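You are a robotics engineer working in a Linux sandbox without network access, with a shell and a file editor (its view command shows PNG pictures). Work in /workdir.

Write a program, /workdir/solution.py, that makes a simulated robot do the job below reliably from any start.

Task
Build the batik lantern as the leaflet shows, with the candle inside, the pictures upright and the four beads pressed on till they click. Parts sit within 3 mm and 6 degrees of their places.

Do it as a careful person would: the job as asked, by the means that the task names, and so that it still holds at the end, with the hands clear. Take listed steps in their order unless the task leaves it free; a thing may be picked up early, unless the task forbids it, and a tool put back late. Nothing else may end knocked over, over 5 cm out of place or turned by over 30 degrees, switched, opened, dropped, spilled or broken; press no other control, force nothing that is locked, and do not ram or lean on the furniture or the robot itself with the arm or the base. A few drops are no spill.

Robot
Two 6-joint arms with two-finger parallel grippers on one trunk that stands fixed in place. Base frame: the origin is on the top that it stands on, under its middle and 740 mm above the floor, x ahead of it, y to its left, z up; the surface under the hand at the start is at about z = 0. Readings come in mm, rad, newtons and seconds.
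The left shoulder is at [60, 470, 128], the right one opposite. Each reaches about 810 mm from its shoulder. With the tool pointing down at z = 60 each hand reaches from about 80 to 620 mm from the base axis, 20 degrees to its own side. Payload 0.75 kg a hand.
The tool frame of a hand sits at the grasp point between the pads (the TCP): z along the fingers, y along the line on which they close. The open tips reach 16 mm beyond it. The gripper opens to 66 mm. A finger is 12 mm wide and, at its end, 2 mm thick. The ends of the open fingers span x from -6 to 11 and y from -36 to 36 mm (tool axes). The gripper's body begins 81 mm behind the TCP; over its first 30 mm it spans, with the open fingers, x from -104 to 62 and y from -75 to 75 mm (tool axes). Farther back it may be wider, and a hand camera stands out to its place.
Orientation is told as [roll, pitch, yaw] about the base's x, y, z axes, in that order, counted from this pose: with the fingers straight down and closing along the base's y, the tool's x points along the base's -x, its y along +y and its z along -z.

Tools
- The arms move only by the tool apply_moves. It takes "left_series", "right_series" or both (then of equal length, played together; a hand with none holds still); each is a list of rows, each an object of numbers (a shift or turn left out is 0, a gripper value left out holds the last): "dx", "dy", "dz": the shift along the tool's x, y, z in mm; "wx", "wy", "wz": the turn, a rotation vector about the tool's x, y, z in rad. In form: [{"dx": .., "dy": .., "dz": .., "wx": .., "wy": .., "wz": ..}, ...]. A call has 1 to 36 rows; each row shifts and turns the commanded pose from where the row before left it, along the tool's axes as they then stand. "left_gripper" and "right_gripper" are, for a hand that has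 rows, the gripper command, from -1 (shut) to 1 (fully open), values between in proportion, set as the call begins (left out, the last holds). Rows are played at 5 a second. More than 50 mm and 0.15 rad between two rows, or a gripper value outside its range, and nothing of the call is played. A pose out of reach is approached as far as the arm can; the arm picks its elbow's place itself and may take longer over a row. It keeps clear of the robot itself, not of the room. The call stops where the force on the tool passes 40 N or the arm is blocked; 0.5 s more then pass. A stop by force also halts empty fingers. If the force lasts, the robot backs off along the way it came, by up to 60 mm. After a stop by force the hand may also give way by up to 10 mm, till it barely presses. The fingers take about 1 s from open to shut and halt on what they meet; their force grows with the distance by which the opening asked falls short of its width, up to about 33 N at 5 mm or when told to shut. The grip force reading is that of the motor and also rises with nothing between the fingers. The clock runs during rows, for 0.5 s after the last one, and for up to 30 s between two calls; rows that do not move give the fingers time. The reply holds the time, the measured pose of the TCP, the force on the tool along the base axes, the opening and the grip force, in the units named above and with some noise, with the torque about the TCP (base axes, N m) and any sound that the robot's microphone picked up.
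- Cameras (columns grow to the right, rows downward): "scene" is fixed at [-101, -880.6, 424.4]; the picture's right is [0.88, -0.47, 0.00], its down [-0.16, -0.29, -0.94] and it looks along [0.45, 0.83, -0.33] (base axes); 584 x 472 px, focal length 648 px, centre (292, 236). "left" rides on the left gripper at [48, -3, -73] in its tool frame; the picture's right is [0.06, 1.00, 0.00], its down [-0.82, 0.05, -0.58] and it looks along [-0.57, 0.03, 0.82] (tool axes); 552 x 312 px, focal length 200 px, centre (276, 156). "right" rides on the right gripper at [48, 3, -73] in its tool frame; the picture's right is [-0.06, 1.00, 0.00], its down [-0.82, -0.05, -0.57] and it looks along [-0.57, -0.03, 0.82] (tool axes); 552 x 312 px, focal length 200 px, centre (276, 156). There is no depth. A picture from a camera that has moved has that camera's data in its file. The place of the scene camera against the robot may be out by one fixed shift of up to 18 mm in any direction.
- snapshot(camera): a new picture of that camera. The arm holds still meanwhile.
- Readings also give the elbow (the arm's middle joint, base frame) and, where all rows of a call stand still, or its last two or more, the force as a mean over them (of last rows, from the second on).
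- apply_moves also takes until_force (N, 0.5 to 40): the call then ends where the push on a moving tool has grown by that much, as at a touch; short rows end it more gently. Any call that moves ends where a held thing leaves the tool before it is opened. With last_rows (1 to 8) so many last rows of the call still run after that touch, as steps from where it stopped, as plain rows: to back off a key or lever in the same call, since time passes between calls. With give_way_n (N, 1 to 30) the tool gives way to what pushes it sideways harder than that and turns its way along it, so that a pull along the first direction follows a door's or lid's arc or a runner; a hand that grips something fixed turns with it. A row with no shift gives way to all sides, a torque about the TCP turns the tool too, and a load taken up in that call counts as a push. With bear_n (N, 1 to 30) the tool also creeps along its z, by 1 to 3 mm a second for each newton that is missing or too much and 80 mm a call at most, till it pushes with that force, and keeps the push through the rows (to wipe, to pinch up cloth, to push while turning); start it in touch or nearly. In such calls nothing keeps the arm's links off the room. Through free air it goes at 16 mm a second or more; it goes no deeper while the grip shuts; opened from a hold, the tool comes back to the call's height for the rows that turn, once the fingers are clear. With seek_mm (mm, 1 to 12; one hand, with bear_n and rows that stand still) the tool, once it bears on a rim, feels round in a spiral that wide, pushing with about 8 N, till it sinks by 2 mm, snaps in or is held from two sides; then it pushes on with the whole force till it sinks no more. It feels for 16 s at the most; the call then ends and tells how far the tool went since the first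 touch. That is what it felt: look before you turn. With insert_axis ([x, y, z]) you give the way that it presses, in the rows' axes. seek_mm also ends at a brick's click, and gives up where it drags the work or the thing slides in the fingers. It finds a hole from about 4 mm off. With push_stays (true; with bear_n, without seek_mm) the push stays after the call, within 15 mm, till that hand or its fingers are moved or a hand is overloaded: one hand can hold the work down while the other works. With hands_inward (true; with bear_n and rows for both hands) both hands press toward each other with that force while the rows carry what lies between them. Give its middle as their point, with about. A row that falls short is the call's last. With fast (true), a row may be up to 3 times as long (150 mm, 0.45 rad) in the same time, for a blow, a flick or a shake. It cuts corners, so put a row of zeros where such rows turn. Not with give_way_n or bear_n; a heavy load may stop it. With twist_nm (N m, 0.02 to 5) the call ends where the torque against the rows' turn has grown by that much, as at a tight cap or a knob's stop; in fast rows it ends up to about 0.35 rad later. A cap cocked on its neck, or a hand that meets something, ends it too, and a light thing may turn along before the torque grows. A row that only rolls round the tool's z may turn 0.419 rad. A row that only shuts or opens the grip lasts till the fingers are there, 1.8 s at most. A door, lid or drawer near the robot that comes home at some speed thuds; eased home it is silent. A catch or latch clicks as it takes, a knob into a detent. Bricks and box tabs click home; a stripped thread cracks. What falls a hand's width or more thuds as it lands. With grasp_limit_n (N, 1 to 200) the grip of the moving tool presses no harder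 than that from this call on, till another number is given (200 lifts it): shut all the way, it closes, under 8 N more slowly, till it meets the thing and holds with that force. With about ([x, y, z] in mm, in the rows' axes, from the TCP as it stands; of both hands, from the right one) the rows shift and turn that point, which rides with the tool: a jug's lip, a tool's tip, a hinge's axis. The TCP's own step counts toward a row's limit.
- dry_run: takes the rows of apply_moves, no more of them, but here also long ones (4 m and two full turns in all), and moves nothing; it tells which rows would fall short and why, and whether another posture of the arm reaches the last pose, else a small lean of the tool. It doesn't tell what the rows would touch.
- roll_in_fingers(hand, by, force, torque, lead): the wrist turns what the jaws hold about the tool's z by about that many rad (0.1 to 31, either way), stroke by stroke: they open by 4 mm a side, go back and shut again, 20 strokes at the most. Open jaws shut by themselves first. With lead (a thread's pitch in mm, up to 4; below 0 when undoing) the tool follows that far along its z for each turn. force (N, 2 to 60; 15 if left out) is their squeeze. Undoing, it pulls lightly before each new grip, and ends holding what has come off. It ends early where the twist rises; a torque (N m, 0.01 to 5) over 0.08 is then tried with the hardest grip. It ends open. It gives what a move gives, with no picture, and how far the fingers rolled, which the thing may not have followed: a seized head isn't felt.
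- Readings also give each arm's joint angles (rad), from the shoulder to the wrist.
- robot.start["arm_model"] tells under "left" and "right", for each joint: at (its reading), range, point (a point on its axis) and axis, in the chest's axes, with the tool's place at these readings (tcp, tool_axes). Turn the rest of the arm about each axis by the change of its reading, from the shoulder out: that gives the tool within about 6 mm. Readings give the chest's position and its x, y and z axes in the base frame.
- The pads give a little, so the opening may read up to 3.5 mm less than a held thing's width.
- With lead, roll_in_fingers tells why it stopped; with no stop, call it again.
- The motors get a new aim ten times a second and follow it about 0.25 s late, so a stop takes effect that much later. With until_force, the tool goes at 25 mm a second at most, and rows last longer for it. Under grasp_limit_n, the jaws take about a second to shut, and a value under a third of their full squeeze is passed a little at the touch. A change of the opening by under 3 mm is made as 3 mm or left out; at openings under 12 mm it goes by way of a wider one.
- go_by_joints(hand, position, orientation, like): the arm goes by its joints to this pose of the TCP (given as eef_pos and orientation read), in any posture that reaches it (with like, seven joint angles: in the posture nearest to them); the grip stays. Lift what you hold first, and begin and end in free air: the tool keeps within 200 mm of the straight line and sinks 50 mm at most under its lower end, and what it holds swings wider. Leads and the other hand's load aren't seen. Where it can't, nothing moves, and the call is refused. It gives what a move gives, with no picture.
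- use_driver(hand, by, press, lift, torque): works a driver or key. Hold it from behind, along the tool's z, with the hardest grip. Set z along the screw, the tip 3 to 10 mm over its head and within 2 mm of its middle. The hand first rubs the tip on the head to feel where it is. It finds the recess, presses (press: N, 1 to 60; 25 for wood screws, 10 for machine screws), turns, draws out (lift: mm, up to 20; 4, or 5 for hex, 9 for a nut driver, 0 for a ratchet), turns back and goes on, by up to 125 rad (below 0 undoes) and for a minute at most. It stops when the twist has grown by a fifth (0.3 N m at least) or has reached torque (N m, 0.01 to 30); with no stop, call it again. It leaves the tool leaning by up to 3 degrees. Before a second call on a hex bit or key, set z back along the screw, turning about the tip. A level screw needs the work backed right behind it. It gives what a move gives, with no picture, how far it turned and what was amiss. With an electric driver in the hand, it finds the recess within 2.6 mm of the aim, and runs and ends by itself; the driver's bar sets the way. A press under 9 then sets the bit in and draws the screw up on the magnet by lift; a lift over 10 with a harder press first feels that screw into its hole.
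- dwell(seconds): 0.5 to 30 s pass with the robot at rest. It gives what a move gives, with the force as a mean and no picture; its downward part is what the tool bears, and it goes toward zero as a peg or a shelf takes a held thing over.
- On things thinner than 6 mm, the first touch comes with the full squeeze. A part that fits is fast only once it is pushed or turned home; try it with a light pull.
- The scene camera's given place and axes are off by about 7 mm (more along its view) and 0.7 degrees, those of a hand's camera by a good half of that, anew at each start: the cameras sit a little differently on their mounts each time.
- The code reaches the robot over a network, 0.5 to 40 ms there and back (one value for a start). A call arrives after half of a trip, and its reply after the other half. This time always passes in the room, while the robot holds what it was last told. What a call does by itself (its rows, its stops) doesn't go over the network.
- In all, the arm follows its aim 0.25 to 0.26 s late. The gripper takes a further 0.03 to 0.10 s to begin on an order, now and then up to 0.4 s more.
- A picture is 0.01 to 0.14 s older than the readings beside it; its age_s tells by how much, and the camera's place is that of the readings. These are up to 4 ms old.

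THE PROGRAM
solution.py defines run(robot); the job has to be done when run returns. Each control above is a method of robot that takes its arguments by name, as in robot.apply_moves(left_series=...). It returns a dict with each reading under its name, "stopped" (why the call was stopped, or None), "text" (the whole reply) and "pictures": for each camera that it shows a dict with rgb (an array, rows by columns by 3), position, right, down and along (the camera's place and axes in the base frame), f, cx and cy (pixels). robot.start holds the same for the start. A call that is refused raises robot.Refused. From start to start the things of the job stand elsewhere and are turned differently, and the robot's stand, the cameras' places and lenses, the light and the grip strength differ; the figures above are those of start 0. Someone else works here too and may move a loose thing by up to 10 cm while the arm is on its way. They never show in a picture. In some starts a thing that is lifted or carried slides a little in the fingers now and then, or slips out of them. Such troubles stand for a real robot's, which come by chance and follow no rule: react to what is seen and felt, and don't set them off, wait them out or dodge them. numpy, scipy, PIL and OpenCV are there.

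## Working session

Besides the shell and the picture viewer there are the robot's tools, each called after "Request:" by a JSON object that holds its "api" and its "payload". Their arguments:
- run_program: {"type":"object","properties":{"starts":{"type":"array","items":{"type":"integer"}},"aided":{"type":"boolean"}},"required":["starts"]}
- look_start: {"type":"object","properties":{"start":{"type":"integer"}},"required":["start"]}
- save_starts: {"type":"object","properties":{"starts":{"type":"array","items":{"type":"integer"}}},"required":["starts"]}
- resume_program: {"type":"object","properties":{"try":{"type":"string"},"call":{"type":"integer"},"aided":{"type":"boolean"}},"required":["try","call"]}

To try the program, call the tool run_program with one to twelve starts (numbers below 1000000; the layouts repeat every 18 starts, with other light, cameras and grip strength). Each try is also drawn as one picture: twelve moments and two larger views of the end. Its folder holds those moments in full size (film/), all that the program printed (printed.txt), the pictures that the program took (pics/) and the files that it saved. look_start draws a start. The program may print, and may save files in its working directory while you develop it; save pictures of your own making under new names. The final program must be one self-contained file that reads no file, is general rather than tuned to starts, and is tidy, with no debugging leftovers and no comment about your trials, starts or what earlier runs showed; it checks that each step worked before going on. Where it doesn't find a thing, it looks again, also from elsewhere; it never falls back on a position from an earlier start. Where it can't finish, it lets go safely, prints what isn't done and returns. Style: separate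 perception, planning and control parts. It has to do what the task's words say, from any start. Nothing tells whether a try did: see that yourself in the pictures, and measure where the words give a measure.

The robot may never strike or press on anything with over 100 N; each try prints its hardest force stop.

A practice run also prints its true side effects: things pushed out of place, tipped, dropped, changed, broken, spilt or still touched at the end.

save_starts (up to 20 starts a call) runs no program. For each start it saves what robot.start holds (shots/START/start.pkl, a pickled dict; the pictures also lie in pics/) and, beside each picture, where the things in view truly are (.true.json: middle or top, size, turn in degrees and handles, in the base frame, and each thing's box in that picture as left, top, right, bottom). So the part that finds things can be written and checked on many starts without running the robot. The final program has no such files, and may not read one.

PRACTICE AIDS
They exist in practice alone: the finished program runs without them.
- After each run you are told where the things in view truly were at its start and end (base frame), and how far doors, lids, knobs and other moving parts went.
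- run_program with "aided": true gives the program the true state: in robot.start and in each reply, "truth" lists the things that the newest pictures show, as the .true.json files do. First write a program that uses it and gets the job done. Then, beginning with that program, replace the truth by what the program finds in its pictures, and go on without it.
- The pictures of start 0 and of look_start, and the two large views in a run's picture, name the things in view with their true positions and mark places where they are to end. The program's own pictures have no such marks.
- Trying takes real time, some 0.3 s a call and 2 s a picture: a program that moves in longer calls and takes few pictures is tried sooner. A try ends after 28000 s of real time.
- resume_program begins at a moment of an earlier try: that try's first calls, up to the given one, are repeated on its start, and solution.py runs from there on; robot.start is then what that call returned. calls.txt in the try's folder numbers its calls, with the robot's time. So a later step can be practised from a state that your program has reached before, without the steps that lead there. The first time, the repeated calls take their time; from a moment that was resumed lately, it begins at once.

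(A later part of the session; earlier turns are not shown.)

View /workdir/v/a.png

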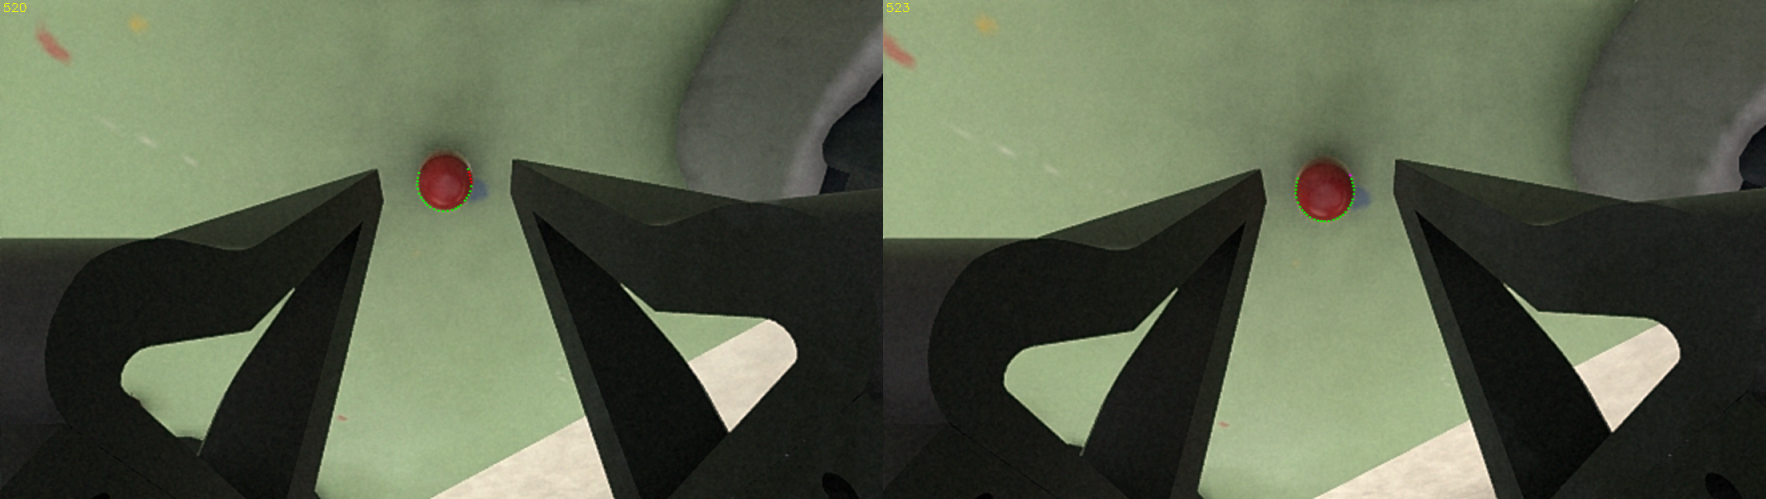

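```bash
cd /workdir && ls && wc -l src/*.py && cat src/a_geometry.py src/b_shapes.py src/c_parts.py
```

```text
dev
pics
runs
shots
solution.py
src
src_029
start0
v
  100 src/a_geometry.py
   85 src/b_shapes.py
  139 src/c_parts.py
  304 src/d_fit.py
   82 src/e_search.py
  137 src/f_linkage.py
  200 src/g_bench.py
  143 src/h_plan.py
  206 src/h_steps.py
  167 src/i_arm.py
  277 src/j_job.py
  131 src/k_run.py
 1971 total
import contextlib
import dataclasses
import functools
import itertools

import cv2
import numpy as np
from scipy.optimize import linear_sum_assignment
from scipy.spatial import ConvexHull
from scipy.spatial.transform import Rotation


class Trouble(Exception):
    """A step did not work."""


class Lost(Trouble):
    """A thing is not where it was."""


# ======================================================================================
# Geometry: poses are 4 x 4 matrices, lengths are in mm and angles in rad.
# ======================================================================================

DEG = np.pi / 180
UP = np.array([0.0, 0.0, 1.0])
TOOL_DOWN = np.diag([-1.0, 1.0, -1.0, 1.0])


def shift(x=0.0, y=0.0, z=0.0):
    pose = np.eye(4)
    pose[:3, 3] = x, y, z
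    return pose


def turn(x=0.0, y=0.0, z=0.0):
    """The pose that turns by the rotation vector (x, y, z)."""
    pose = np.eye(4)
    pose[:3, :3] = cv2.Rodrigues(np.array([x, y, z], float))[0]
    return pose


def from_vector(v):
    return shift(*v[:3]) @ turn(*v[3:])


def to_vector(pose):
    return np.r_[pose[:3, 3], Rotation.from_matrix(pose[:3, :3]).as_rotvec()]


def inverse(pose):
    result = np.eye(4)
    result[:3, :3] = pose[:3, :3].T
    result[:3, 3] = -pose[:3, :3].T @ pose[:3, 3]
    return result


def apply(pose, points):
    return np.asarray(points, float) @ pose[:3, :3].T + pose[:3, 3]


def from_axes(axes, origin):
    pose = shift(*origin)
    pose[:3, :3] = Rotation.from_matrix(np.array(axes, float).T).as_matrix()
    return pose


def flat(x, y, yaw=0.0, z=0.0):
    return shift(x, y, z) @ turn(z=yaw)


def yaw_of(pose):
    return np.arctan2(pose[1, 0] - pose[0, 1], pose[0, 0] + pose[1, 1])


def tilt_of(pose):
    return np.arccos(np.clip(pose[2, 2], -1, 1))


def wrap(angle, period=2 * np.pi):
    return (angle + period / 2) % period - period / 2


def unit(v):
    v = np.asarray(v, float)
    return v / np.maximum(np.linalg.norm(v, axis=-1, keepdims=True), 1e-12)


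def heading(angle):
    return np.array([np.cos(angle), np.sin(angle), 0.0])


def gap(a, b):
    """Distance and angle between two poses."""
    v = to_vector(inverse(a) @ b)
    return np.linalg.norm(v[:3]), np.linalg.norm(v[3:])


def blend(a, b, share):
    return a @ from_vector(share * to_vector(inverse(a) @ b))

# ======================================================================================
# Perception, part 1: what the parts look like
# ======================================================================================

ANY, TABLE, ORANGE, BURNT, WOOD, END_GRAIN, PLY, RED, YELLOW, CREAM, PINK, BLUE, BLACK, PAPER = range(14)


def rectangle(length, width, radius=0.0, centre=(0.0, 0.0)):
    """Counter-clockwise outline, its corners rounded by radius."""
    points = []
    for k, (i, j) in enumerate([(1, 1), (-1, 1), (-1, -1), (1, -1)]):
        for angle in (k + np.linspace(0, 1, 5 if radius else 1)) * np.pi / 2:
            points.append([i * (length / 2 - radius) + radius * np.cos(angle),
                           j * (width / 2 - radius) + radius * np.sin(angle)])
    return np.array(points) + centre


def circle(radius, centre=(0.0, 0.0), count=24):
    angles = np.arange(count) * 2 * np.pi / count
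    return radius * np.c_[np.cos(angles), np.sin(angles)] + centre


def ring(outline, z):
    return np.c_[outline, np.full(len(outline), float(z))]


class Shape:
    """Edges with the face to their left and right, and convex blocks that hide things."""

    def __init__(self):
        self.rows = []
        self.blocks = []
        self.boxes = np.zeros((0, 2, 3))
        self.glossy_below = -np.inf

    def edge(self, a, b, left, right, left_stuff, right_stuff):
        sharp = left @ right < np.cos(40 * DEG) or left_stuff != right_stuff
        self.rows.append(np.r_[a, b, left, right, left_stuff, right_stuff, sharp])

    def loft(self, rings, side, top=None, bottom=None):
        """Walls through rings that rise; a cap given as None leaves out that rim."""
        rings = np.array(rings)
        after = np.roll(rings, -1, axis=1)
        normals = unit(np.cross(after[1:] - rings[:-1], rings[1:] - after[:-1]))
        sides = np.broadcast_to(side, rings.shape[1])
        for k, stuff in enumerate(sides):
            for i, band in enumerate(normals):
                if np.cross(band[k - 1], band[k]) @ (rings[i + 1, k] - rings[i, k]) > 0:
                    self.edge(rings[i, k], rings[i + 1, k], band[k - 1], band[k], sides[k - 1], stuff)
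                if i:
                    self.edge(rings[i, k], after[i, k], band[k], normals[i - 1, k], stuff, stuff)
            if top is not None:
                self.edge(rings[-1, k], after[-1, k], UP, normals[-1, k], top, stuff)
            if bottom is not None:
                self.edge(rings[0, k], after[0, k], normals[0, k], -UP, stuff, bottom)

    def hole(self, outline, z, top):
        points = ring(outline[::-1], z)
        for a, b in zip(points, np.roll(points, -1, axis=0)):
            self.edge(a, b, UP, unit(np.cross(b - a, UP)), top, ANY)

    def block(self, *rings):
        points = np.vstack(rings)
        self.blocks.append(np.unique(ConvexHull(points).equations.round(5), axis=0))
        self.boxes = np.concatenate([self.boxes, [[points.min(0), points.max(0)]]])

    def slab(self, outline, height, side, top):
        rings = ring(outline, 0), ring(outline, height)
        self.loft(rings, side, top, BURNT)
        self.block(*rings)

    def lathe(self, profile, side, top=None, bottom=None, count=20):
        rings = [ring(circle(radius, count=count), z) for radius, z in profile]
        self.loft(rings, side, top, bottom)
        self.block(*rings)

    def edges(self):
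        return np.array(self.rows).reshape(-1, 15)

    def radius(self):
        """Of a ball round the origin that holds all blocks."""
        return np.linalg.norm(np.abs(self.boxes).max((0, 1)))


# Each part's origin is the middle of its underside.
CORNERS = 42.0 * np.array([(-1, -1), (1, -1), (1, 1), (-1, 1)])
BASE_TOP = 18.0
FLOOR = 6.0
POST_SHOULDER = 116.5
POST_LENGTH = 132.5
PANE_WIDTH = 73.0
PANE_HEIGHT = 104.0
ROOF_PLATE = 6.0
POST_PLACES = [flat(x, 0, z=FLOOR) for x in (-82.5, -27.5, 27.5, 82.5)]
PANE_PLACES = [flat(x, y, z=FLOOR) for x in (-50, 50) for y in (-27, 27)]
SOCKETS = [turn(z=k * np.pi / 2) @ shift(-42, -42, FLOOR) for k in range(4)]
SLOTS = [turn(z=k * np.pi / 2) @ shift(0, -42, BASE_TOP) for k in range(4)]
PAD = np.array([3.8, 0.0, 12.0])
FINGERTIP = np.array([3.8, 0.0, 16.0])


def base_shape():
    shape = Shape()
    shape.slab(rectangle(124, 124, 8), BASE_TOP, BURNT, ORANGE)
    for outline in [circle(19.5, count=32)] + [rectangle(20.5, 20.5, centre=c) for c in CORNERS]:
        shape.hole(outline, BASE_TOP, ORANGE)
    return shape


def roof_shape():
    shape = Shape()
    shape.slab(rectangle(120, 120, 8), ROOF_PLATE, BURNT, ORANGE)
    for corner in CORNERS:
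        shape.hole(circle(4.6, corner, 12), ROOF_PLATE, ORANGE)
    eaves = ring(rectangle(56, 56), 8)
    for a, b in zip(eaves, np.roll(eaves, -1, axis=0)):
        outward = unit(np.cross(b - a, UP))
        shape.edge(a, b, unit(outward + 1.3 * UP), outward, RED, ANY)
    shape.block(eaves, ring(rectangle(16, 16), 24))
    shape.lathe([(8.5, 24), (9.9, 29), (10.1, 38.7), (7, 44)], ANY, YELLOW)
    return shape


def post_shape():
    """A post's grooves open toward its x and its y."""
    shape = Shape()
    half, slit, root = 10, 2.35, 5.1
    outline = np.array([(half, -half), (half, -slit), (root, -slit), (root, slit), (half, slit), (half, half),
                        (slit, half), (slit, root), (-slit, root), (-slit, half), (-half, half), (-half, -half)])
    sides = [WOOD, ANY, ANY, ANY, WOOD, WOOD, ANY, ANY, ANY, WOOD, WOOD, WOOD]
    shape.loft([ring(outline, 12), ring(outline, POST_SHOULDER)], sides, END_GRAIN)
    shape.loft([ring(rectangle(20, 20), 0), ring(rectangle(20, 20), 12)], WOOD, bottom=WOOD)
    shape.block(ring(outline, 0), ring(outline, POST_SHOULDER))
    shape.lathe([(4, POST_SHOULDER), (4, POST_LENGTH - 2.5), (2.5, POST_LENGTH)], ANY, END_GRAIN, count=12)
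    return shape


def pane_shape(cloth):
    shape = Shape()
    outline = rectangle(PANE_WIDTH, 4)
    rings = ring(outline, 0), ring(outline, PANE_HEIGHT)
    shape.loft(rings, [WOOD, BURNT, WOOD, BURNT], BURNT, BURNT)
    shape.block(*rings)
    for side in (1, -1):
        window = np.array([(-side * x, 2 * side, z + PANE_HEIGHT / 2) for x, z in rectangle(55, 86)])
        facing = np.array([0.0, side, 0.0])
        for a, b in zip(window, np.roll(window, -1, axis=0)):
            shape.edge(a, b, facing, facing, cloth, WOOD)
    return shape


def rack_shape(length, width, height):
    shape = Shape()
    shape.slab(rectangle(length, width, 6), height, BURNT, PLY)
    return shape


def candle_shape():
    shape = Shape()
    shape.lathe([(19, 0), (18.25, 29.1)], ANY, CREAM, ANY, 32)
    shape.block(ring(circle(4.5, count=8), 30), ring(circle(4.5, count=8), 40), [(0, 0, 49)])
    return shape


def bead_shape():
    shape = Shape()
    shape.lathe([(8.3, 0), (9.8, 4), (10.05, 11), (8.8, 15), (4.6, 18)], RED, bottom=RED, count=16)
    shape.glossy_below = 5
    return shape


def finger_shape(side):
    """The finger on one side of the shut gripper, in the tool's axes."""
    shape = Shape()
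    mirror = np.array([1, side, 1])
    lines = [((16.6, 19.7, -24), (8.8, 1.7, 16)), ((8.8, -0.1, 16), (-1.2, -0.1, 16)),
             ((-1.2, -0.1, 16), (-23, 5.9, -44))]
    for line in lines:
        a, b = (mirror * line)[::side]
        facing = unit((48, 0, -73) - a)
        shape.edge(a, b, facing, -facing, BLACK, ANY)
    tip = [(x, y, 16) for x in (-1.2, 8.8) for y in (-0.1, 1.7)]
    root = [(x, y, -50) for x in (-25.2, 21.8) for y in (6.5, 31.5)]
    knuckle = [(x, y, z) for x, z in circle(14.5, (17, -55), 12) for y in (6, 33)]
    carriage = [(x, y, -81) for x in (-27, 26) for y in (10, 33)]
    shape.block(mirror * tip, mirror * root)
    shape.block(mirror * knuckle, mirror * carriage)
    return shape


def box_shape(low, high):
    shape = Shape()
    shape.block(list(itertools.product(*zip(low, high))))
    return shape


def foot_shape(*tiers):
    """A round foot, with the radius and height of each tier, is covered by this and its turn by 45 degrees."""
    shape = Shape()
    for (radius, height), sides in itertools.product(tiers, [(2, 0.8), (0.8, 2)]):
        outline = radius * rectangle(*sides)
        shape.block(ring(outline, 0), ring(outline, height))
    return shape


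SHAPES = {
    "base": base_shape(),
    "roof": roof_shape(),
    "post": post_shape(),
    "flower pane": pane_shape(PINK),
    "fish pane": pane_shape(BLUE),
    "post rack": rack_shape(210, 52, 16),
    "pane rack": rack_shape(200, 90, 24),
    "candle": candle_shape(),
    "bead": bead_shape(),
}
FINGERS = {side: finger_shape(side) for side in (1, -1)}
ARM_FOOT = foot_shape((102, 20), (62, 175))
POLE_FOOT = foot_shape((52, 45), (42, 105))
POLE = box_shape((-40, -32, 0), (40, 32, 900))
POLE_POSE = shift(z=70) @ turn(y=-27 * DEG)
```

```bash
cd /workdir && cat src/d_fit.py src/e_search.py
```

```text
# ======================================================================================
# Perception, part 2: pictures, and the fit of shapes to them
# ======================================================================================

# Mean and spread of log(R/G), log(B/G) and log(G), each taken against the green of the table.
COLOURS = {
    TABLE: ((0.0, 0.0, -0.1), (0.04, 0.04, 0.35)),
    ORANGE: ((0.58, -0.15, -0.45), (0.07, 0.14, 0.3)),
    BURNT: ((0.36, -0.04, -1.4), (0.12, 0.14, 0.45)),
    WOOD: ((0.27, -0.12, -0.5), (0.055, 0.09, 0.35)),
    END_GRAIN: ((0.26, 0.02, -0.05), (0.045, 0.07, 0.28)),
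    PLY: ((0.24, 0.08, 0.0), (0.045, 0.06, 0.3)),
    RED: ((1.15, 0.26, -1.1), (0.2, 0.09, 0.5)),
    YELLOW: ((0.38, -0.85, -0.2), (0.08, 0.25, 0.5)),
    CREAM: ((0.17, 0.08, 0.0), (0.045, 0.08, 0.45)),
    PINK: ((1.05, 0.62, -1.2), (0.15, 0.12, 0.4)),
    BLUE: ((-0.33, 0.82, -1.0), (0.15, 0.15, 0.4)),
    BLACK: ((0.1, 0.1, -1.7), (0.11, 0.16, 0.45)),
    PAPER: ((0.14, 0.22, -0.05), (0.04, 0.05, 0.3)),
}
COLOUR_MEAN = np.array([(0, 0, 0)] + [COLOURS[k][0] for k in sorted(COLOURS)], np.float32)
COLOUR_SPREAD = np.array([(1e3, 1e3, 1e3)] + [COLOURS[k][1] for k in sorted(COLOURS)], np.float32)
TABLE_GREEN = (143.0, 160.0, 121.0)
SAMPLE_STEP = 2.5
GRAZING = 0.07
MIRROR_RANGE = 170.0    # from nearer, a glossy foot shows what it mirrors instead of its own colour
EDGE_NOISE = 0.5
CAMERA_GAMMA = 2.2
EDGE_BLUR = 1.2


class Body:
    """A rigid thing; its pose is local to the parent that carries it, if it has one."""

    def __init__(self, name, shape=None, local=None, parent=None):
        self.name, self.shape, self.parent = name, shape, parent
        self.local = np.eye(4) if local is None else local

    @property
    def pose(self):
        return self.local if self.parent is None else self.parent.pose @ self.local

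    @pose.setter
    def pose(self, pose):
        self.local = pose if self.parent is None else inverse(self.parent.pose) @ pose

    @property
    def place(self):
        return self.pose[:3, 3]

    def attach(self, parent):
        pose = self.pose
        self.parent = parent
        self.pose = pose

    def chain(self):
        return [self] + (self.parent.chain() if self.parent else [])


def table_colour(rgb):
    """The colour of the table, as the commonest greenish one, or None if none shows."""
    pixels = rgb[::2, ::2].reshape(-1, 3) + 2.0
    red, blue = np.log(pixels[:, 0] / pixels[:, 1]), np.log(pixels[:, 2] / pixels[:, 1])
    green = (red < -0.02) & (red > -0.3) & (blue < -0.15) & (blue > -0.45) & (pixels[:, 1] > 70)
    return np.median(pixels[green], axis=0) if green.sum() > 300 else None


class View:
    """One picture, with the body that stands for its camera."""

    def __init__(self, picture, camera, fingers=()):
        self.camera, self.fingers = camera, fingers
        self.focal = picture["f"]
        self.centre = np.array([picture["cx"], picture["cy"]]) - 0.5
        self.size = np.array(picture["rgb"].shape[1::-1])
        green = table_colour(picture["rgb"])
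        green = TABLE_GREEN if green is None else green
        self.image = ((picture["rgb"] + 2.0) / green).astype(np.float32)
        self.colour = self.features(cv2.GaussianBlur(self.image, (0, 0), 0.6))
        self.likenesses = {}

    @staticmethod
    def features(image):
        log = np.log(np.maximum(image, 0.01))
        return np.stack([log[..., 0] - log[..., 1], log[..., 2] - log[..., 1], log[..., 1]], axis=-1)

    def likeness(self, stuff):
        """For each pixel, from 0 to 1, how well it matches a material."""
        if stuff not in self.likenesses:
            distance = (((self.colour - COLOUR_MEAN[stuff]) / COLOUR_SPREAD[stuff]) ** 2).sum(-1)
            self.likenesses[stuff] = 1 / (1 + (distance / 8) ** 3)
        return self.likenesses[stuff]

    def clear(self):
        """For each pixel, 1 where neither the fingers nor another black part of the robot is in the way."""
        columns, rows = np.meshgrid(*[np.arange(0, size, 4) + 1.5 for size in self.size])
        rays = np.c_[(np.c_[columns.ravel(), rows.ravel()] - self.centre) / self.focal, np.ones(rows.size)]
        covered = hidden(apply(self.camera.pose, 300 * rays), self.camera.place, self.fingers, margin=0.02)
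        clear = cv2.resize(1 - covered.reshape(rows.shape).astype(np.float32), tuple(self.size.tolist()))
        return clear * (1 - self.likeness(BLACK) * (self.colour[..., 2] < -0.9))

    def pixels(self, in_camera):
        return self.focal * in_camera[..., :2] / np.maximum(in_camera[..., 2:], 1.0) + self.centre

    def project(self, points):
        return self.pixels(apply(inverse(self.camera.pose), points))

    def inside(self, pixels, margin=0.0):
        return np.all((pixels >= margin) & (pixels <= self.size - 1 - margin), axis=-1)

    def on_level(self, pixels, height):
        """Where the rays through pixels meet a level plane."""
        pixels = np.asarray(pixels, float)
        rays = np.concatenate([(pixels - self.centre) / self.focal, np.ones(pixels.shape[:-1] + (1,))], -1)
        rays = rays @ self.camera.pose[:3, :3].T
        eye = self.camera.place
        return eye + rays * (height - eye[2]) / np.minimum(rays[..., 2:], -1e-3)


def hidden(points, eye, bodies, owner=None, margin=0.008):
    """Which points have a block between them and the eye; others' blocks grow by an angle."""
    result = np.zeros(len(points), bool)
    for body in bodies:
        to_body = inverse(body.pose)
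        start = apply(to_body, eye)
        rays = apply(to_body, points) - start
        ways = unit(rays)
        for planes, (low, high) in zip(body.shape.blocks, body.shape.boxes):
            middle = (low + high) / 2 - start
            radius = np.linalg.norm(high - low) / 2 + 5
            near = np.flatnonzero(~result & (middle @ middle - (ways @ middle) ** 2 < radius ** 2))
            if not len(near):
                continue
            grow = -0.3 if body is owner else margin * np.linalg.norm(middle)
            height = planes[:, :3] @ start + planes[:, 3] - grow
            slope = rays[near] @ planes[:, :3].T
            crossing = -height / np.where(np.abs(slope) < 1e-9, 1e-9, slope)
            enter = np.where(slope < 0, crossing, 0).max(1)
            leave = np.where(slope >= 0, crossing, 1).min(1)
            result[near] = enter < np.minimum(leave, 1)
    return result


def edge_samples(view, body, obstacles):
    """Visible points on a body's edges: local place, pixel, normal, and material on each side."""
    edges = body.shape.edges
    to_camera = inverse(view.camera.pose) @ body.pose
    eye = inverse(to_camera)[:3, 3]
    sight = unit(eye - (edges[:, 0:3] + edges[:, 3:6]) / 2)
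    facing = np.c_[(sight * edges[:, 6:9]).sum(1), (sight * edges[:, 9:12]).sum(1)]
    front = facing > 0
    shown = np.where(edges[:, 14] > 0, facing.max(1) > GRAZING, front[:, 0] != front[:, 1])
    if np.linalg.norm(eye) < MIRROR_RANGE:
        shown &= np.maximum(edges[:, 2], edges[:, 5]) > body.shape.glossy_below
    a, b = apply(to_camera, edges[:, 0:3]), apply(to_camera, edges[:, 3:6])
    shown &= (a[:, 2] > 10) & (b[:, 2] > 10)
    edges, a, b = edges[shown], a[shown], b[shown]
    stuff = np.where(facing[shown] > GRAZING, edges[:, 12:14], ANY).astype(int)
    line = view.pixels(b) - view.pixels(a)
    length = np.minimum(np.linalg.norm(line, axis=1), 800)
    counts = np.diff(np.round(np.cumsum(np.r_[0, length]) / SAMPLE_STEP)).astype(int)
    index = np.repeat(np.arange(len(edges)), counts)
    share = (np.arange(len(index)) - np.repeat(np.cumsum(counts) - counts, counts) + 0.5) / counts[index]
    share = share * a[index, 2] / (share * a[index, 2] + (1 - share) * b[index, 2])
    points = edges[index, 0:3] + share[:, None] * (edges[index, 3:6] - edges[index, 0:3])
    pixels = view.pixels(apply(to_camera, points))
    keep = view.inside(pixels, 3)
    keep[keep] = ~hidden(apply(body.pose, points[keep]), view.camera.place, obstacles, body)
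    normals = unit(line[index][:, ::-1] * (-1, 1))
    return points[keep], pixels[keep], normals[keep], stuff[index][keep]


def find_edges(view, pixels, normals, stuff, reach):
    """Offset along each normal to the step in colour that fits best, and trust in it."""
    side = 4
    steps = np.arange(-int(2 * reach) - side, int(2 * reach) + side + 1) / 2
    along = normals[:, ::-1] * (1, -1)
    grid = (pixels[:, None] + steps[:, None] * normals[:, None]).astype(np.float32)
    profile = sum(cv2.remap(view.image, grid + np.float32(k * along[:, None]), None, cv2.INTER_CUBIC,
                            borderMode=cv2.BORDER_REPLICATE) for k in (-1.0, 0.0, 1.0)) / 3
    colour = view.features(profile)
    change = profile[:, 2:] - profile[:, :-2]
    change = (change[:, 2:] + 2 * change[:, 1:-1] + change[:, :-2]) / 4
    grey = change.mean(-1)
    strength = np.sqrt(grey ** 2 + 3 * ((change - grey[..., None]) ** 2).sum(-1))
    before, middle, after = strength[:, 1:-3], strength[:, 2:-2], strength[:, 3:-1]
    misfit = 0
    for k, beside in enumerate((colour[:, :-2 * side], colour[:, 2 * side:])):
        mean, spread = COLOUR_MEAN[stuff[:, k], None], COLOUR_SPREAD[stuff[:, k], None]
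        misfit = misfit + (((beside - mean) / spread) ** 2).sum(-1)
    trust = (middle >= before) * (middle > after) * np.clip(middle / 0.05 - 0.4, 0, 1) / (1 + (misfit / 14) ** 3)
    offsets = steps[side:-side]
    best = np.argmax(trust * np.sqrt(np.minimum(middle, 0.25)) * np.exp(-(offsets / reach) ** 2), axis=1)
    rows = np.arange(len(best))
    light = np.maximum(profile, 0) ** CAMERA_GAMMA
    window = light[rows[:, None], best[:, None] + np.arange(2 * side + 1)]
    step = window[:, -2:].mean(1) - window[:, :2].mean(1)
    step = step.mean(-1, keepdims=True) + 3 * (step - step.mean(-1, keepdims=True))
    slope = np.maximum((np.diff(window, axis=1) * step[:, None]).sum(-1), 0) + 1e-9
    places = np.arange(2 * side) / 2 - (side - 0.5) / 2
    middle = np.zeros(len(best))
    for _ in range(4):
        weights = slope * np.exp(-0.5 * ((places - middle[:, None]) / EDGE_BLUR) ** 2)
        middle = (weights * places).sum(1) / weights.sum(1)
    return offsets[best] + middle, trust[rows, best]


class Match:
    """Points on a body's edges and the lines in one view on which they were found."""

    def __init__(self, view, body, obstacles, reach):
        self.view, self.body = view, body
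        self.points, pixels, self.normals, stuff = edge_samples(view, body, obstacles)
        offsets, self.trust = np.zeros((2, 0))
        if len(pixels):
            offsets, self.trust = find_edges(view, pixels, self.normals, stuff, reach)
        self.found = (pixels * self.normals).sum(1) + offsets

    def errors(self):
        return self.found - (self.view.project(apply(self.body.pose, self.points)) * self.normals).sum(1)

    def slopes(self, moving):
        """How the projected points shift along their normals as each moving body shifts and turns."""
        world = apply(self.body.pose, self.points)
        camera = self.view.camera.pose
        seen = apply(inverse(camera), world)
        pull = np.c_[self.normals, -(self.normals * seen[:, :2]).sum(1) / seen[:, 2]]
        pull = pull * self.view.focal / seen[:, 2:] @ camera[:3, :3].T
        result = np.zeros((len(world), 6 * len(moving)))
        for k, body in enumerate(moving):
            sign = (body in self.body.chain()) - (body in self.view.camera.chain())
            if sign:
                local = pull @ body.pose[:3, :3]
                result[:, 6 * k:6 * k + 6] = sign * np.c_[local, np.cross(apply(inverse(body.pose), world), local)]
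        return result

    def equations(self, moving, width):
        """Information and pull of this match, with points far beyond width counting little."""
        errors, slopes = self.errors(), self.slopes(moving)
        weighted = slopes.T * self.trust / (1 + (errors / width) ** 2) / width ** 2
        return weighted @ slopes, weighted @ errors

    def support(self):
        return float((self.trust * (np.abs(self.errors()) < 0.9)).sum())


def spread(side, height=None, tilt=0.0, yaw=0.0):
    """How far a pose may be off, in mm and degrees, along its own axes."""
    return np.array([side, side, side if height is None else height, tilt * DEG, tilt * DEG, yaw * DEG])


class Fit:
    """Moves the free bodies, each within its spread, till the bodies' edges lie on those in the views."""

    def __init__(self, views, bodies, free, obstacles, reaches=(6, 4, 2.5, 2), priors=None):
        self.moving = list(free)
        self.priors = [(priors or {}).get(body, body.local) for body in self.moving]
        self.stiffness = np.concatenate([np.maximum(free[b], 1e-6) for b in self.moving]) ** -2.0
        for reach in reaches:
            self.matches = [Match(view, body, [*obstacles, *view.fingers], reach) for view in views for body in bodies]
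            for width in (reach / 2, reach / 3, reach / 4):
                self.step(max(width, EDGE_NOISE))

    def step(self, width):
        drift = np.concatenate([to_vector(inverse(p) @ b.local) for p, b in zip(self.priors, self.moving)])
        self.information = np.diag(self.stiffness)
        pull = -self.stiffness * drift
        for match in self.matches:
            information, more = match.equations(self.moving, width)
            self.information, pull = self.information + information, pull + more
        for body, change in zip(self.moving, np.linalg.solve(self.information, pull).reshape(-1, 6)):
            body.local = body.local @ from_vector(change)

    def of(self, body, view=None):
        """The matches of a body and of what it carries."""
        return [m for m in self.matches if body in m.body.chain() and view in (None, m.view)]

    def evidence(self, body, view=None):
        parts = [match.equations([body], EDGE_NOISE) for match in self.of(body, view)]
        return sum(part[0] for part in parts), sum(part[1] for part in parts)

    def count(self, body, view=None):
        return sum(len(match.points) for match in self.of(body, view))

    def support(self, body, view=None):
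        return sum(match.support() for match in self.of(body, view))

    def quality(self, body, view=None):
        """The share of a body's visible edges that was found where it should be."""
        return self.support(body, view) / (self.count(body, view) + 5)


class HandView(View):
    """A picture from a hand's camera, with the hand and its fingers as they then stood."""

    def __init__(self, picture, linkage, joints, hand, mount, opening):
        self.linkage, self.joints, self.hand = linkage, joints, hand
        fingers = [Body("finger", shape, shift(y=side * opening / 2), self.hand) for side, shape in FINGERS.items()]
        super().__init__(picture, Body("camera", local=mount, parent=self.hand), fingers)

    def reckon(self):
        self.hand.local = self.linkage.true_pose(self.joints)

# ======================================================================================
# Perception, part 3: the search for things on the table, by their colours seen from above
# ======================================================================================

CELL = 3.0
MAP_X, MAP_Y = np.arange(-75, 720, CELL), np.arange(-660, 660, CELL)
WOODEN = (PLY, WOOD, END_GRAIN)


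def square_frame(length, width, band):
    return [rectangle(length + 2 * band, width + 2 * band), rectangle(length + 8, width + 8)]


# Per kind: the range of turns to try, and layers. A layer gives materials, a height,
# and outlines between which these materials do and do not show.
TEMPLATES = {
    "base": (90, [((ORANGE,), BASE_TOP, [rectangle(116, 116), circle(22)], square_frame(124, 124, 20)),
                  ((ORANGE,), BASE_TOP, [circle(36), circle(22)], [circle(14)])]),
    "roof": (90, [((ORANGE,), ROOF_PLATE, [rectangle(112, 112), rectangle(60, 60)], square_frame(120, 120, 20)),
                  ((RED, YELLOW), 14, [rectangle(40, 40)], square_frame(60, 60, 24))]),
    "post rack": (180, [(WOODEN, 16, [rectangle(204, 46)], square_frame(210, 52, 20)),
                        ((WOOD,), 75, [rectangle(14, 14, centre=p[:2, 3]) for p in POST_PLACES],
                         [rectangle(240, 90), rectangle(200, 40)])]),
    "pane rack": (180, [(WOODEN + (PINK, BLUE), 24, [rectangle(194, 84)], square_frame(200, 90, 20)),
                        ((PINK, BLUE, YELLOW), 65, [rectangle(52, 9, centre=p[:2, 3]) for p in PANE_PLACES],
                         square_frame(190, 110, 20))]),
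    "candle": (0, [((CREAM, YELLOW, ORANGE), 30, [circle(16)], [circle(40), circle(26)])]),
    "bead": (0, [((RED,), 11, [circle(7.5)], [circle(26), circle(17)])]),
    "leaflet": (70, [((PAPER,), 0, [rectangle(30, 400, centre=(18, 0))], [rectangle(30, 400, centre=(-18, 0))]),
                     ((TABLE,), 0, [rectangle(20, 30, centre=(15, y)) for y in (-232, 232)],
                      [rectangle(20, 30, centre=(15, y)) for y in (-190, 190)])]),
}


class Plan:
    """Maps of the table, put together from views."""

    def __init__(self, views):
        self.views, self.maps = views, {}

    def map(self, stuffs, height):
        """For each cell, how much it looks like these materials at that height, and how well it was seen."""
        if (stuffs, height) not in self.maps:
            points = np.stack(np.broadcast_arrays(MAP_X[None], MAP_Y[:, None], height), -1)
            total, weight = 0.0, 0.0
            for view in self.views:
                seen = apply(inverse(view.camera.pose), points)
                likeness = np.max([view.likeness(stuff) for stuff in stuffs], axis=0)
                layers = cv2.remap(np.dstack([likeness * view.clear, view.clear]),
                                   view.pixels(seen).astype(np.float32), None, cv2.INTER_LINEAR)
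                closeness = (seen[..., 2] > 30) * (350 / np.linalg.norm(seen, axis=-1)) ** 3
                total, weight = total + closeness * layers[..., 0], weight + closeness * layers[..., 1]
            self.maps[stuffs, height] = ((total - 0.4 * weight) / (weight + 0.02)).astype(np.float32)
        return self.maps[stuffs, height]

    @staticmethod
    def stencil(outlines, yaw, half):
        image = np.zeros((2 * half + 1,) * 2, np.uint8)
        corners = [apply(turn(z=yaw), ring(outline, 0))[:, :2] / CELL + half for outline in outlines]
        cv2.fillPoly(image, [np.round(16 * c).astype(np.int32) for c in corners], 1, shift=4)
        return image.astype(np.float32) / image.sum()

    def find(self, kind, count=1, least=0.3):
        """The likeliest poses of a kind of thing, the best first."""
        span, layers = TEMPLATES[kind]
        yaws = np.arange(-span / 2, span / 2 + 1, 5) * DEG
        half = int(max(np.linalg.norm(o, axis=1).max() for layer in layers for o in layer[2] + layer[3]) / CELL) + 1
        best, best_yaw = np.full((2, len(MAP_Y), len(MAP_X)), -1.0)
        for yaw in yaws:
            score = sum(cv2.filter2D(self.map(stuffs, height), -1,
                                     self.stencil(shows, yaw, half) - self.stencil(lacks, yaw, half),
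                                     borderType=cv2.BORDER_CONSTANT)
                        for stuffs, height, shows, lacks in layers) / len(layers)
            best_yaw[score > best] = yaw
            best = np.maximum(best, score)
        found = []
        while len(found) < count and best.max() > least:
            row, column = np.unravel_index(best.argmax(), best.shape)
            found.append(flat(MAP_X[column], MAP_Y[row], best_yaw[row, column]))
            cv2.circle(best, (int(column), int(row)), int(0.7 * half), -1, -1)
        return found
```

```bash
cd /workdir && cat src/f_linkage.py src/g_bench.py
```

```text
# ======================================================================================
# Perception, part 4: where the hands truly are
# ======================================================================================

JOINT_AXES = np.eye(3)[[2, 1, 1, 2, 1, 2]]
JOINT_LOW = np.array([-3.0, -1.55, 0.16, -2.95, 0.2, -2.95])
JOINT_HIGH = np.array([3.0, 1.38, 2.8, 2.95, 2.12, 2.95])
ERROR_SPREAD = np.r_[np.full(6, 3 * DEG), np.full(6, 1 * DEG), spread(0.8, tilt=0.4, yaw=0.4)]
READING_SPREAD = spread(0.5, tilt=0.15, yaw=0.15)


def adjoint(pose):
    """Carries a small shift and turn from the axes of a pose to those of its parent."""
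    result = np.zeros((6, 6))
    result[:3, :3] = result[3:, 3:] = pose[:3, :3]
    result[:3, 3:] = np.cross(pose[:3, 3], pose[:3, :3].T).T
    return result


class Linkage:
    """One arm's joints: waist, upper arm from the vertical, elbow bend, roll, pitch and spin.

    Its errors are the joints' offsets, their sag under the hand's weight, and the hand's seat.
    """

    def __init__(self, start, side):
        model = start["arm_model"][side]
        points = apply(from_axes(start["chest axes"], start["chest position"]), [*model["point"], model["tcp"]])
        upper, fore, hand = np.linalg.norm(points[[3, 5, 7]] - points[[1, 3, 5]], axis=1)
        self.shoulder = points[1]
        self.lengths = np.array([0, upper, fore, 0, 0, hand])
        self.errors = np.zeros(len(ERROR_SPREAD))

    def frames(self, joints):
        """The pose at each joint, and the tool's."""
        poses = [shift(*self.shoulder)]
        for axis, angle, length in zip(JOINT_AXES, joints, self.lengths):
            poses.append(poses[-1] @ turn(*axis * angle) @ shift(z=length))
        return poses

    def pose(self, joints):
        return self.frames(joints)[-1]

    def joints(self, pose):
        """The joint angles with the elbow up; out of reach, the bend comes out below zero."""
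        upper, fore, hand = self.lengths[[1, 2, 5]]
        wrist = pose[:3, 3] - hand * pose[:3, 2] - self.shoulder
        cosine = (wrist @ wrist - upper ** 2 - fore ** 2) / (2 * upper * fore)
        bend = np.arccos(np.clip(cosine, -1, 1))
        waist = np.arctan2(wrist[1], wrist[0])
        lean = np.arctan2(np.hypot(*wrist[:2]), wrist[2]) - np.arctan2(fore * np.sin(bend), upper + fore * cosine)
        rest = (turn(z=waist) @ turn(y=lean + bend)).T[:3, :3] @ pose[:3, :3]
        return np.array([waist, lean, bend - max(cosine - 1, 0), np.arctan2(rest[1, 2], rest[0, 2]),
                         np.arccos(np.clip(rest[2, 2], -1, 1)), np.arctan2(rest[2, 1], -rest[2, 0])])

    def twists(self, joints):
        """How each joint shifts and turns the world's origin, and the hand's weight's lever on it."""
        frames = self.frames(joints)
        axes = np.array([frame[:3, :3] @ axis for frame, axis in zip(frames, JOINT_AXES)])
        shifts = np.cross([frame[:3, 3] for frame in frames[:6]], axes)
        levers = (shifts + np.cross(axes, apply(frames[-1], (0, 0, -110))))[:, 2] / 500
        return np.c_[shifts, axes].T, levers

    def offsets(self, joints):
        return self.errors[:6] + self.errors[6:12] * self.twists(joints)[1]

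    def true_pose(self, joints):
        return self.pose(joints + self.offsets(joints)) @ from_vector(self.errors[12:])

    def readings_for(self, pose):
        """The joint readings at which the hand truly has a pose."""
        joints = self.joints(pose @ inverse(from_vector(self.errors[12:])))
        return joints - self.offsets(joints)

    def slopes(self, joints):
        """How the hand shifts and turns, in its own axes, with each of the errors."""
        twists, levers = self.twists(joints + self.offsets(joints))
        twists = adjoint(inverse(self.true_pose(joints))) @ twists
        return np.c_[twists, twists * levers, np.eye(6)]


class Sighting:
    """A thing that stands on the table, as one picture shows it from the hand."""

    def __init__(self, view, body, fit):
        self.linkage, self.joints, self.body = view.linkage, view.joints, body
        self.view, self.quality = id(view), fit.quality(body, view)
        information, pull = fit.evidence(body, view)
        self.seen = inverse(view.hand.pose) @ body.pose
        self.offset = np.linalg.solve(information + np.diag(spread(30, tilt=10, yaw=10) ** -2.0), pull)
        carry = adjoint(inverse(self.seen)) * READING_SPREAD
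        self.information = np.linalg.solve(3 * np.eye(6) + information @ carry @ carry.T, information)

    def error(self):
        now = inverse(self.linkage.true_pose(self.joints)) @ self.body.pose
        return self.offset - to_vector(inverse(self.seen) @ now)

    def misfit(self):
        error = self.error()
        return float(np.sqrt(max(error @ self.information @ error, 0)))


class Calibration:
    """Finds both arms' errors, and the places of standing things, from many sightings."""

    def __init__(self, linkages):
        self.linkages, self.sightings = linkages, []

    def release(self, body):
        """The body moves on; what was seen of it still tells about the arms."""
        former = Body(body.name, local=body.pose)
        for sighting in self.sightings:
            if sighting.body is body:
                sighting.body = former

    def solve(self, widths=(4,)):
        size = len(ERROR_SPREAD)
        bodies = list(dict.fromkeys(sighting.body for sighting in self.sightings))
        stiffness = np.r_[np.tile(ERROR_SPREAD, 2), np.tile([30, 30, 0.2], len(bodies))] ** -2.0
        for width in widths:
            information = np.diag(stiffness)
            pull = -stiffness * np.r_[np.concatenate([k.errors for k in self.linkages]), np.zeros(3 * len(bodies))]
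            for sighting in self.sightings:
                index = np.r_[size * self.linkages.index(sighting.linkage) + np.arange(size),
                              2 * size + 3 * bodies.index(sighting.body) + np.arange(3)]
                slopes = np.c_[-adjoint(inverse(sighting.seen)) @ sighting.linkage.slopes(sighting.joints),
                               np.eye(6)[:, [0, 1, 5]]]
                error = sighting.error()
                weighted = slopes.T @ sighting.information / (1 + error @ sighting.information @ error / width ** 2)
                information[np.ix_(index, index)] += weighted @ slopes
                pull[index] += weighted @ error
            change = np.linalg.solve(information, pull)
            for k, linkage in enumerate(self.linkages):
                linkage.errors = linkage.errors + change[size * k:size * (k + 1)]
            for body, step in zip(bodies, change[2 * size:].reshape(-1, 3)):
                body.local = body.local @ flat(*step)

# ======================================================================================
# Perception, part 5: the things on the bench
# ======================================================================================

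WIDE = (10, 8, 6, 4, 2.5, 2)
NEAR = (5, 3.5, 2.5, 2)
GOOD_FIT = 0.62
LEAFLET_LEAN = 20 * DEG
ROUND = ("candle", "bead")
COUNTS = {"base": 1, "candle": 1, "post": 4, "flower pane": 2, "fish pane": 2, "roof": 1, "bead": 4}


def quarter_turns(pose, count=4):
    return [pose @ turn(z=2 * np.pi * k / count) for k in range(count)]


def distance_to(body, points):
    """How far points are from the boxes round a body's blocks; below zero inside them."""
    local = apply(inverse(body.pose), points)
    distances = []
    for low, high in body.shape.boxes:
        x, y, z = np.maximum(low - local, local - high).T
        deepest = np.maximum(np.maximum(x, y), z)
        distances.append(np.where(deepest < 0, deepest, np.sqrt(sum(np.maximum(k, 0) ** 2 for k in (x, y, z)))))
    return np.min(distances, axis=0)


class Bench:
    """Knows where everything is."""

    def __init__(self, linkages):
        self.calibration = Calibration(linkages)
        self.things = []
        feet = [(POLE_FOOT, (0, 0))] + [(ARM_FOOT, linkage.shoulder[:2]) for linkage in linkages]
        self.fixtures = [Body("foot", shape, flat(*place, yaw)) for shape, place in feet for yaw in (0, np.pi / 4)]
        self.fixtures.append(Body("pole", POLE, POLE_POSE))

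    def add(self, kind, local, parent=None):
        self.things.append(Body(kind, SHAPES[kind], local, parent))
        return self.things[-1]

    def all(self, *kinds):
        return [thing for thing in self.things if thing.name in kinds]

    def one(self, kind):
        if not self.all(kind):
            raise Trouble(f"the {kind} was not found")
        return self.all(kind)[0]

    def family(self, body):
        return [thing for thing in self.things if body in thing.chain()]

    @staticmethod
    def drop(body):
        """The body is taken to stand on the table, under where it was."""
        body.parent, body.local = None, flat(*body.place[:2], yaw_of(body.pose))

    def sight(self, view, body, leeway, reaches=NEAR):
        """The sighting of a standing thing in one view, or None if it does not show well there."""
        seen = apply(inverse(view.camera.pose), body.place)
        if seen[2] < 30 or not view.inside(view.pixels(seen), -60):
            return None
        before = body.local
        fit = Fit([view], self.family(body), {body: leeway}, self.things, reaches)
        least = 8 if body.name in ROUND else 60
        sighting = Sighting(view, body, fit) if fit.quality(body) > GOOD_FIT and fit.support(body) > least else None
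        body.local = before
        return sighting

    def calibrate(self, views, widths=(30, 10, 5, 4)):
        self.calibration.solve(widths)
        for view in views:
            view.reckon()

    def sight_all(self, views, bodies, leeway, reaches=NEAR):
        sightings = [s for s in self.calibration.sightings if s.body not in bodies or s.view not in map(id, views)]
        sightings += filter(None, [self.sight(view, body, leeway, reaches) for view in views for body in bodies])
        self.calibration.sightings = sightings
        self.calibrate(views)

    def find_plates(self, views):
        """Finds the base and the roof in single views, as the arms' errors are still unknown."""
        for view in views:
            plan = Plan([view])
            for kind in ("base", "roof"):
                for pose in plan.find(kind, least=0.45):
                    known = self.all(kind)
                    body = known[0] if known else self.add(kind, pose)
                    before = body.local
                    body.local = min(quarter_turns(pose), key=lambda p: gap(p, before)[1])
                    sighting = self.sight(view, body, spread(25, 25, 5, 10), WIDE)
                    body.local = before
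                    if sighting and sighting.quality > 0.68:
                        self.calibration.sightings.append(sighting)
                    elif not known:
                        self.things.remove(body)
        self.calibrate(views, (100, 30, 10, 5, 4))

    def find_racks(self, views):
        plan = Plan(views)
        for pose in [] if self.all("post rack") else plan.find("post rack"):
            rack = self.add("post rack", pose)
            for place in POST_PLACES:
                self.add("post", place, rack)
        for pose in [] if self.all("pane rack") else plan.find("pane rack"):
            rack = self.add("pane rack", pose)
            for place in PANE_PLACES:
                self.add("flower pane", place, rack)
            self.tell_panes(views)

    def tell_panes(self, views):
        """The two panes that show most pink and least blue are those with flowers."""
        panes = self.all("flower pane", "fish pane")
        window = np.array([(x, 0, z) for x in np.linspace(-22, 22, 5) for z in np.linspace(30, 85, 5)])
        pinkness = np.zeros(len(panes))
        for view in views:
            contrast = view.likeness(PINK) - view.likeness(BLUE)
            for k, pane in enumerate(panes):
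                points = apply(pane.pose, window)
                pixels = view.project(points)
                others = [thing for thing in self.things if thing is not pane] + view.fingers
                shown = view.inside(pixels) & ~hidden(points, view.camera.place, others)
                pinkness[k] += contrast[tuple(pixels[shown].round().astype(int).T[::-1])].sum()
        for rank, k in enumerate(np.argsort(pinkness)):
            panes[k].name = "fish pane" if rank < 2 else "flower pane"
            panes[k].shape = SHAPES[panes[k].name]

    def tell_grooves(self, views, post):
        """Turns a post's model to where its grooves show; gives by how much that way wins."""
        scores, poses = [], quarter_turns(post.local)
        for post.local in poses:
            score = 0.0
            for view in views:
                before = post.local
                fit = Fit([view], [post], {post: spread(1.5, 1, 0.5, 1)}, self.things, (3, 2))
                score += fit.support(post) - 0.6 * fit.count(post)
                post.local = before
            scores.append(score)
        post.local = poses[int(np.argmax(scores))]
        return np.diff(np.sort(scores))[-1]

    def find_leaflet(self, views):
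        self.fixtures = [body for body in self.fixtures if body.name != "leaflet"]
        for pose in Plan(views).find("leaflet"):
            self.fixtures.append(Body("leaflet", box_shape((0, -215, 0), (100, 215, 285)), pose @ turn(y=LEAFLET_LEAN)))

    def find_small(self, views, kind, wanted):
        """Adds things of a small kind till there are as many as wanted."""
        for pose in Plan(views).find(kind, 12, 0.2):
            others = self.things + self.fixtures
            if len(self.all(kind)) < wanted and min(distance_to(other, pose[:3, 3] + 5 * UP) for other in others) > 6:
                body = self.add(kind, pose)
                sightings = list(filter(None, [self.sight(view, body, spread(4, 1)) for view in views]))
                if len(sightings) >= min(2, len(views)):
                    self.calibration.sightings += sightings
                else:
                    self.things.remove(body)
        self.calibrate(views, (10, 4))

    def shows(self, views, body):
        sightings = list(filter(None, [self.sight(view, body, spread(5, 2, 1, 2), WIDE) for view in views]))
        return sightings if len(sightings) >= 2 else []

    def find_again(self, views):
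        """Looks for the standing things where they were, then elsewhere; small ones are found anew."""
        for body in [thing for thing in self.things if thing.parent is None]:
            self.calibration.release(body)
            before, sightings = body.local, self.shows(views, body)
            if not sightings and body.name in ROUND:
                self.things.remove(body)
            elif not sightings and body.name in TEMPLATES:
                for pose in Plan(views).find(body.name, 4, 0.15):
                    equals = quarter_turns(pose, 2 if "rack" in body.name else 4)
                    body.local = min(equals, key=lambda equal: gap(equal, before)[1])
                    sightings = self.shows(views, body)
                    if sightings:
                        break
                else:
                    body.local = before
            self.calibration.sightings += sightings
        self.calibrate(views, (10, 4))
        self.find_small(views, "candle", 1)
        self.find_small(views, "bead", 4)

    def missing(self):
        return [kind for kind, count in COUNTS.items() if len(self.all(kind)) < count]

    def survey(self, views):
        """Finds what is still missing in views that cover the table."""
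        self.find_plates(views)
        self.find_racks(views)
        marks = self.all("base", "roof", "post rack", "pane rack")
        self.sight_all(views, marks, spread(10, 5, 2, 3), WIDE)
        for post in self.all("post"):
            self.tell_grooves(sorted(views, key=lambda v: np.linalg.norm(v.camera.place - post.place))[:6], post)
        self.sight_all(views, marks, spread(3, 2, 1, 1))
        self.find_leaflet(views)
        self.find_small(views, "candle", 1)
        self.find_small(views, "bead", 4)
```

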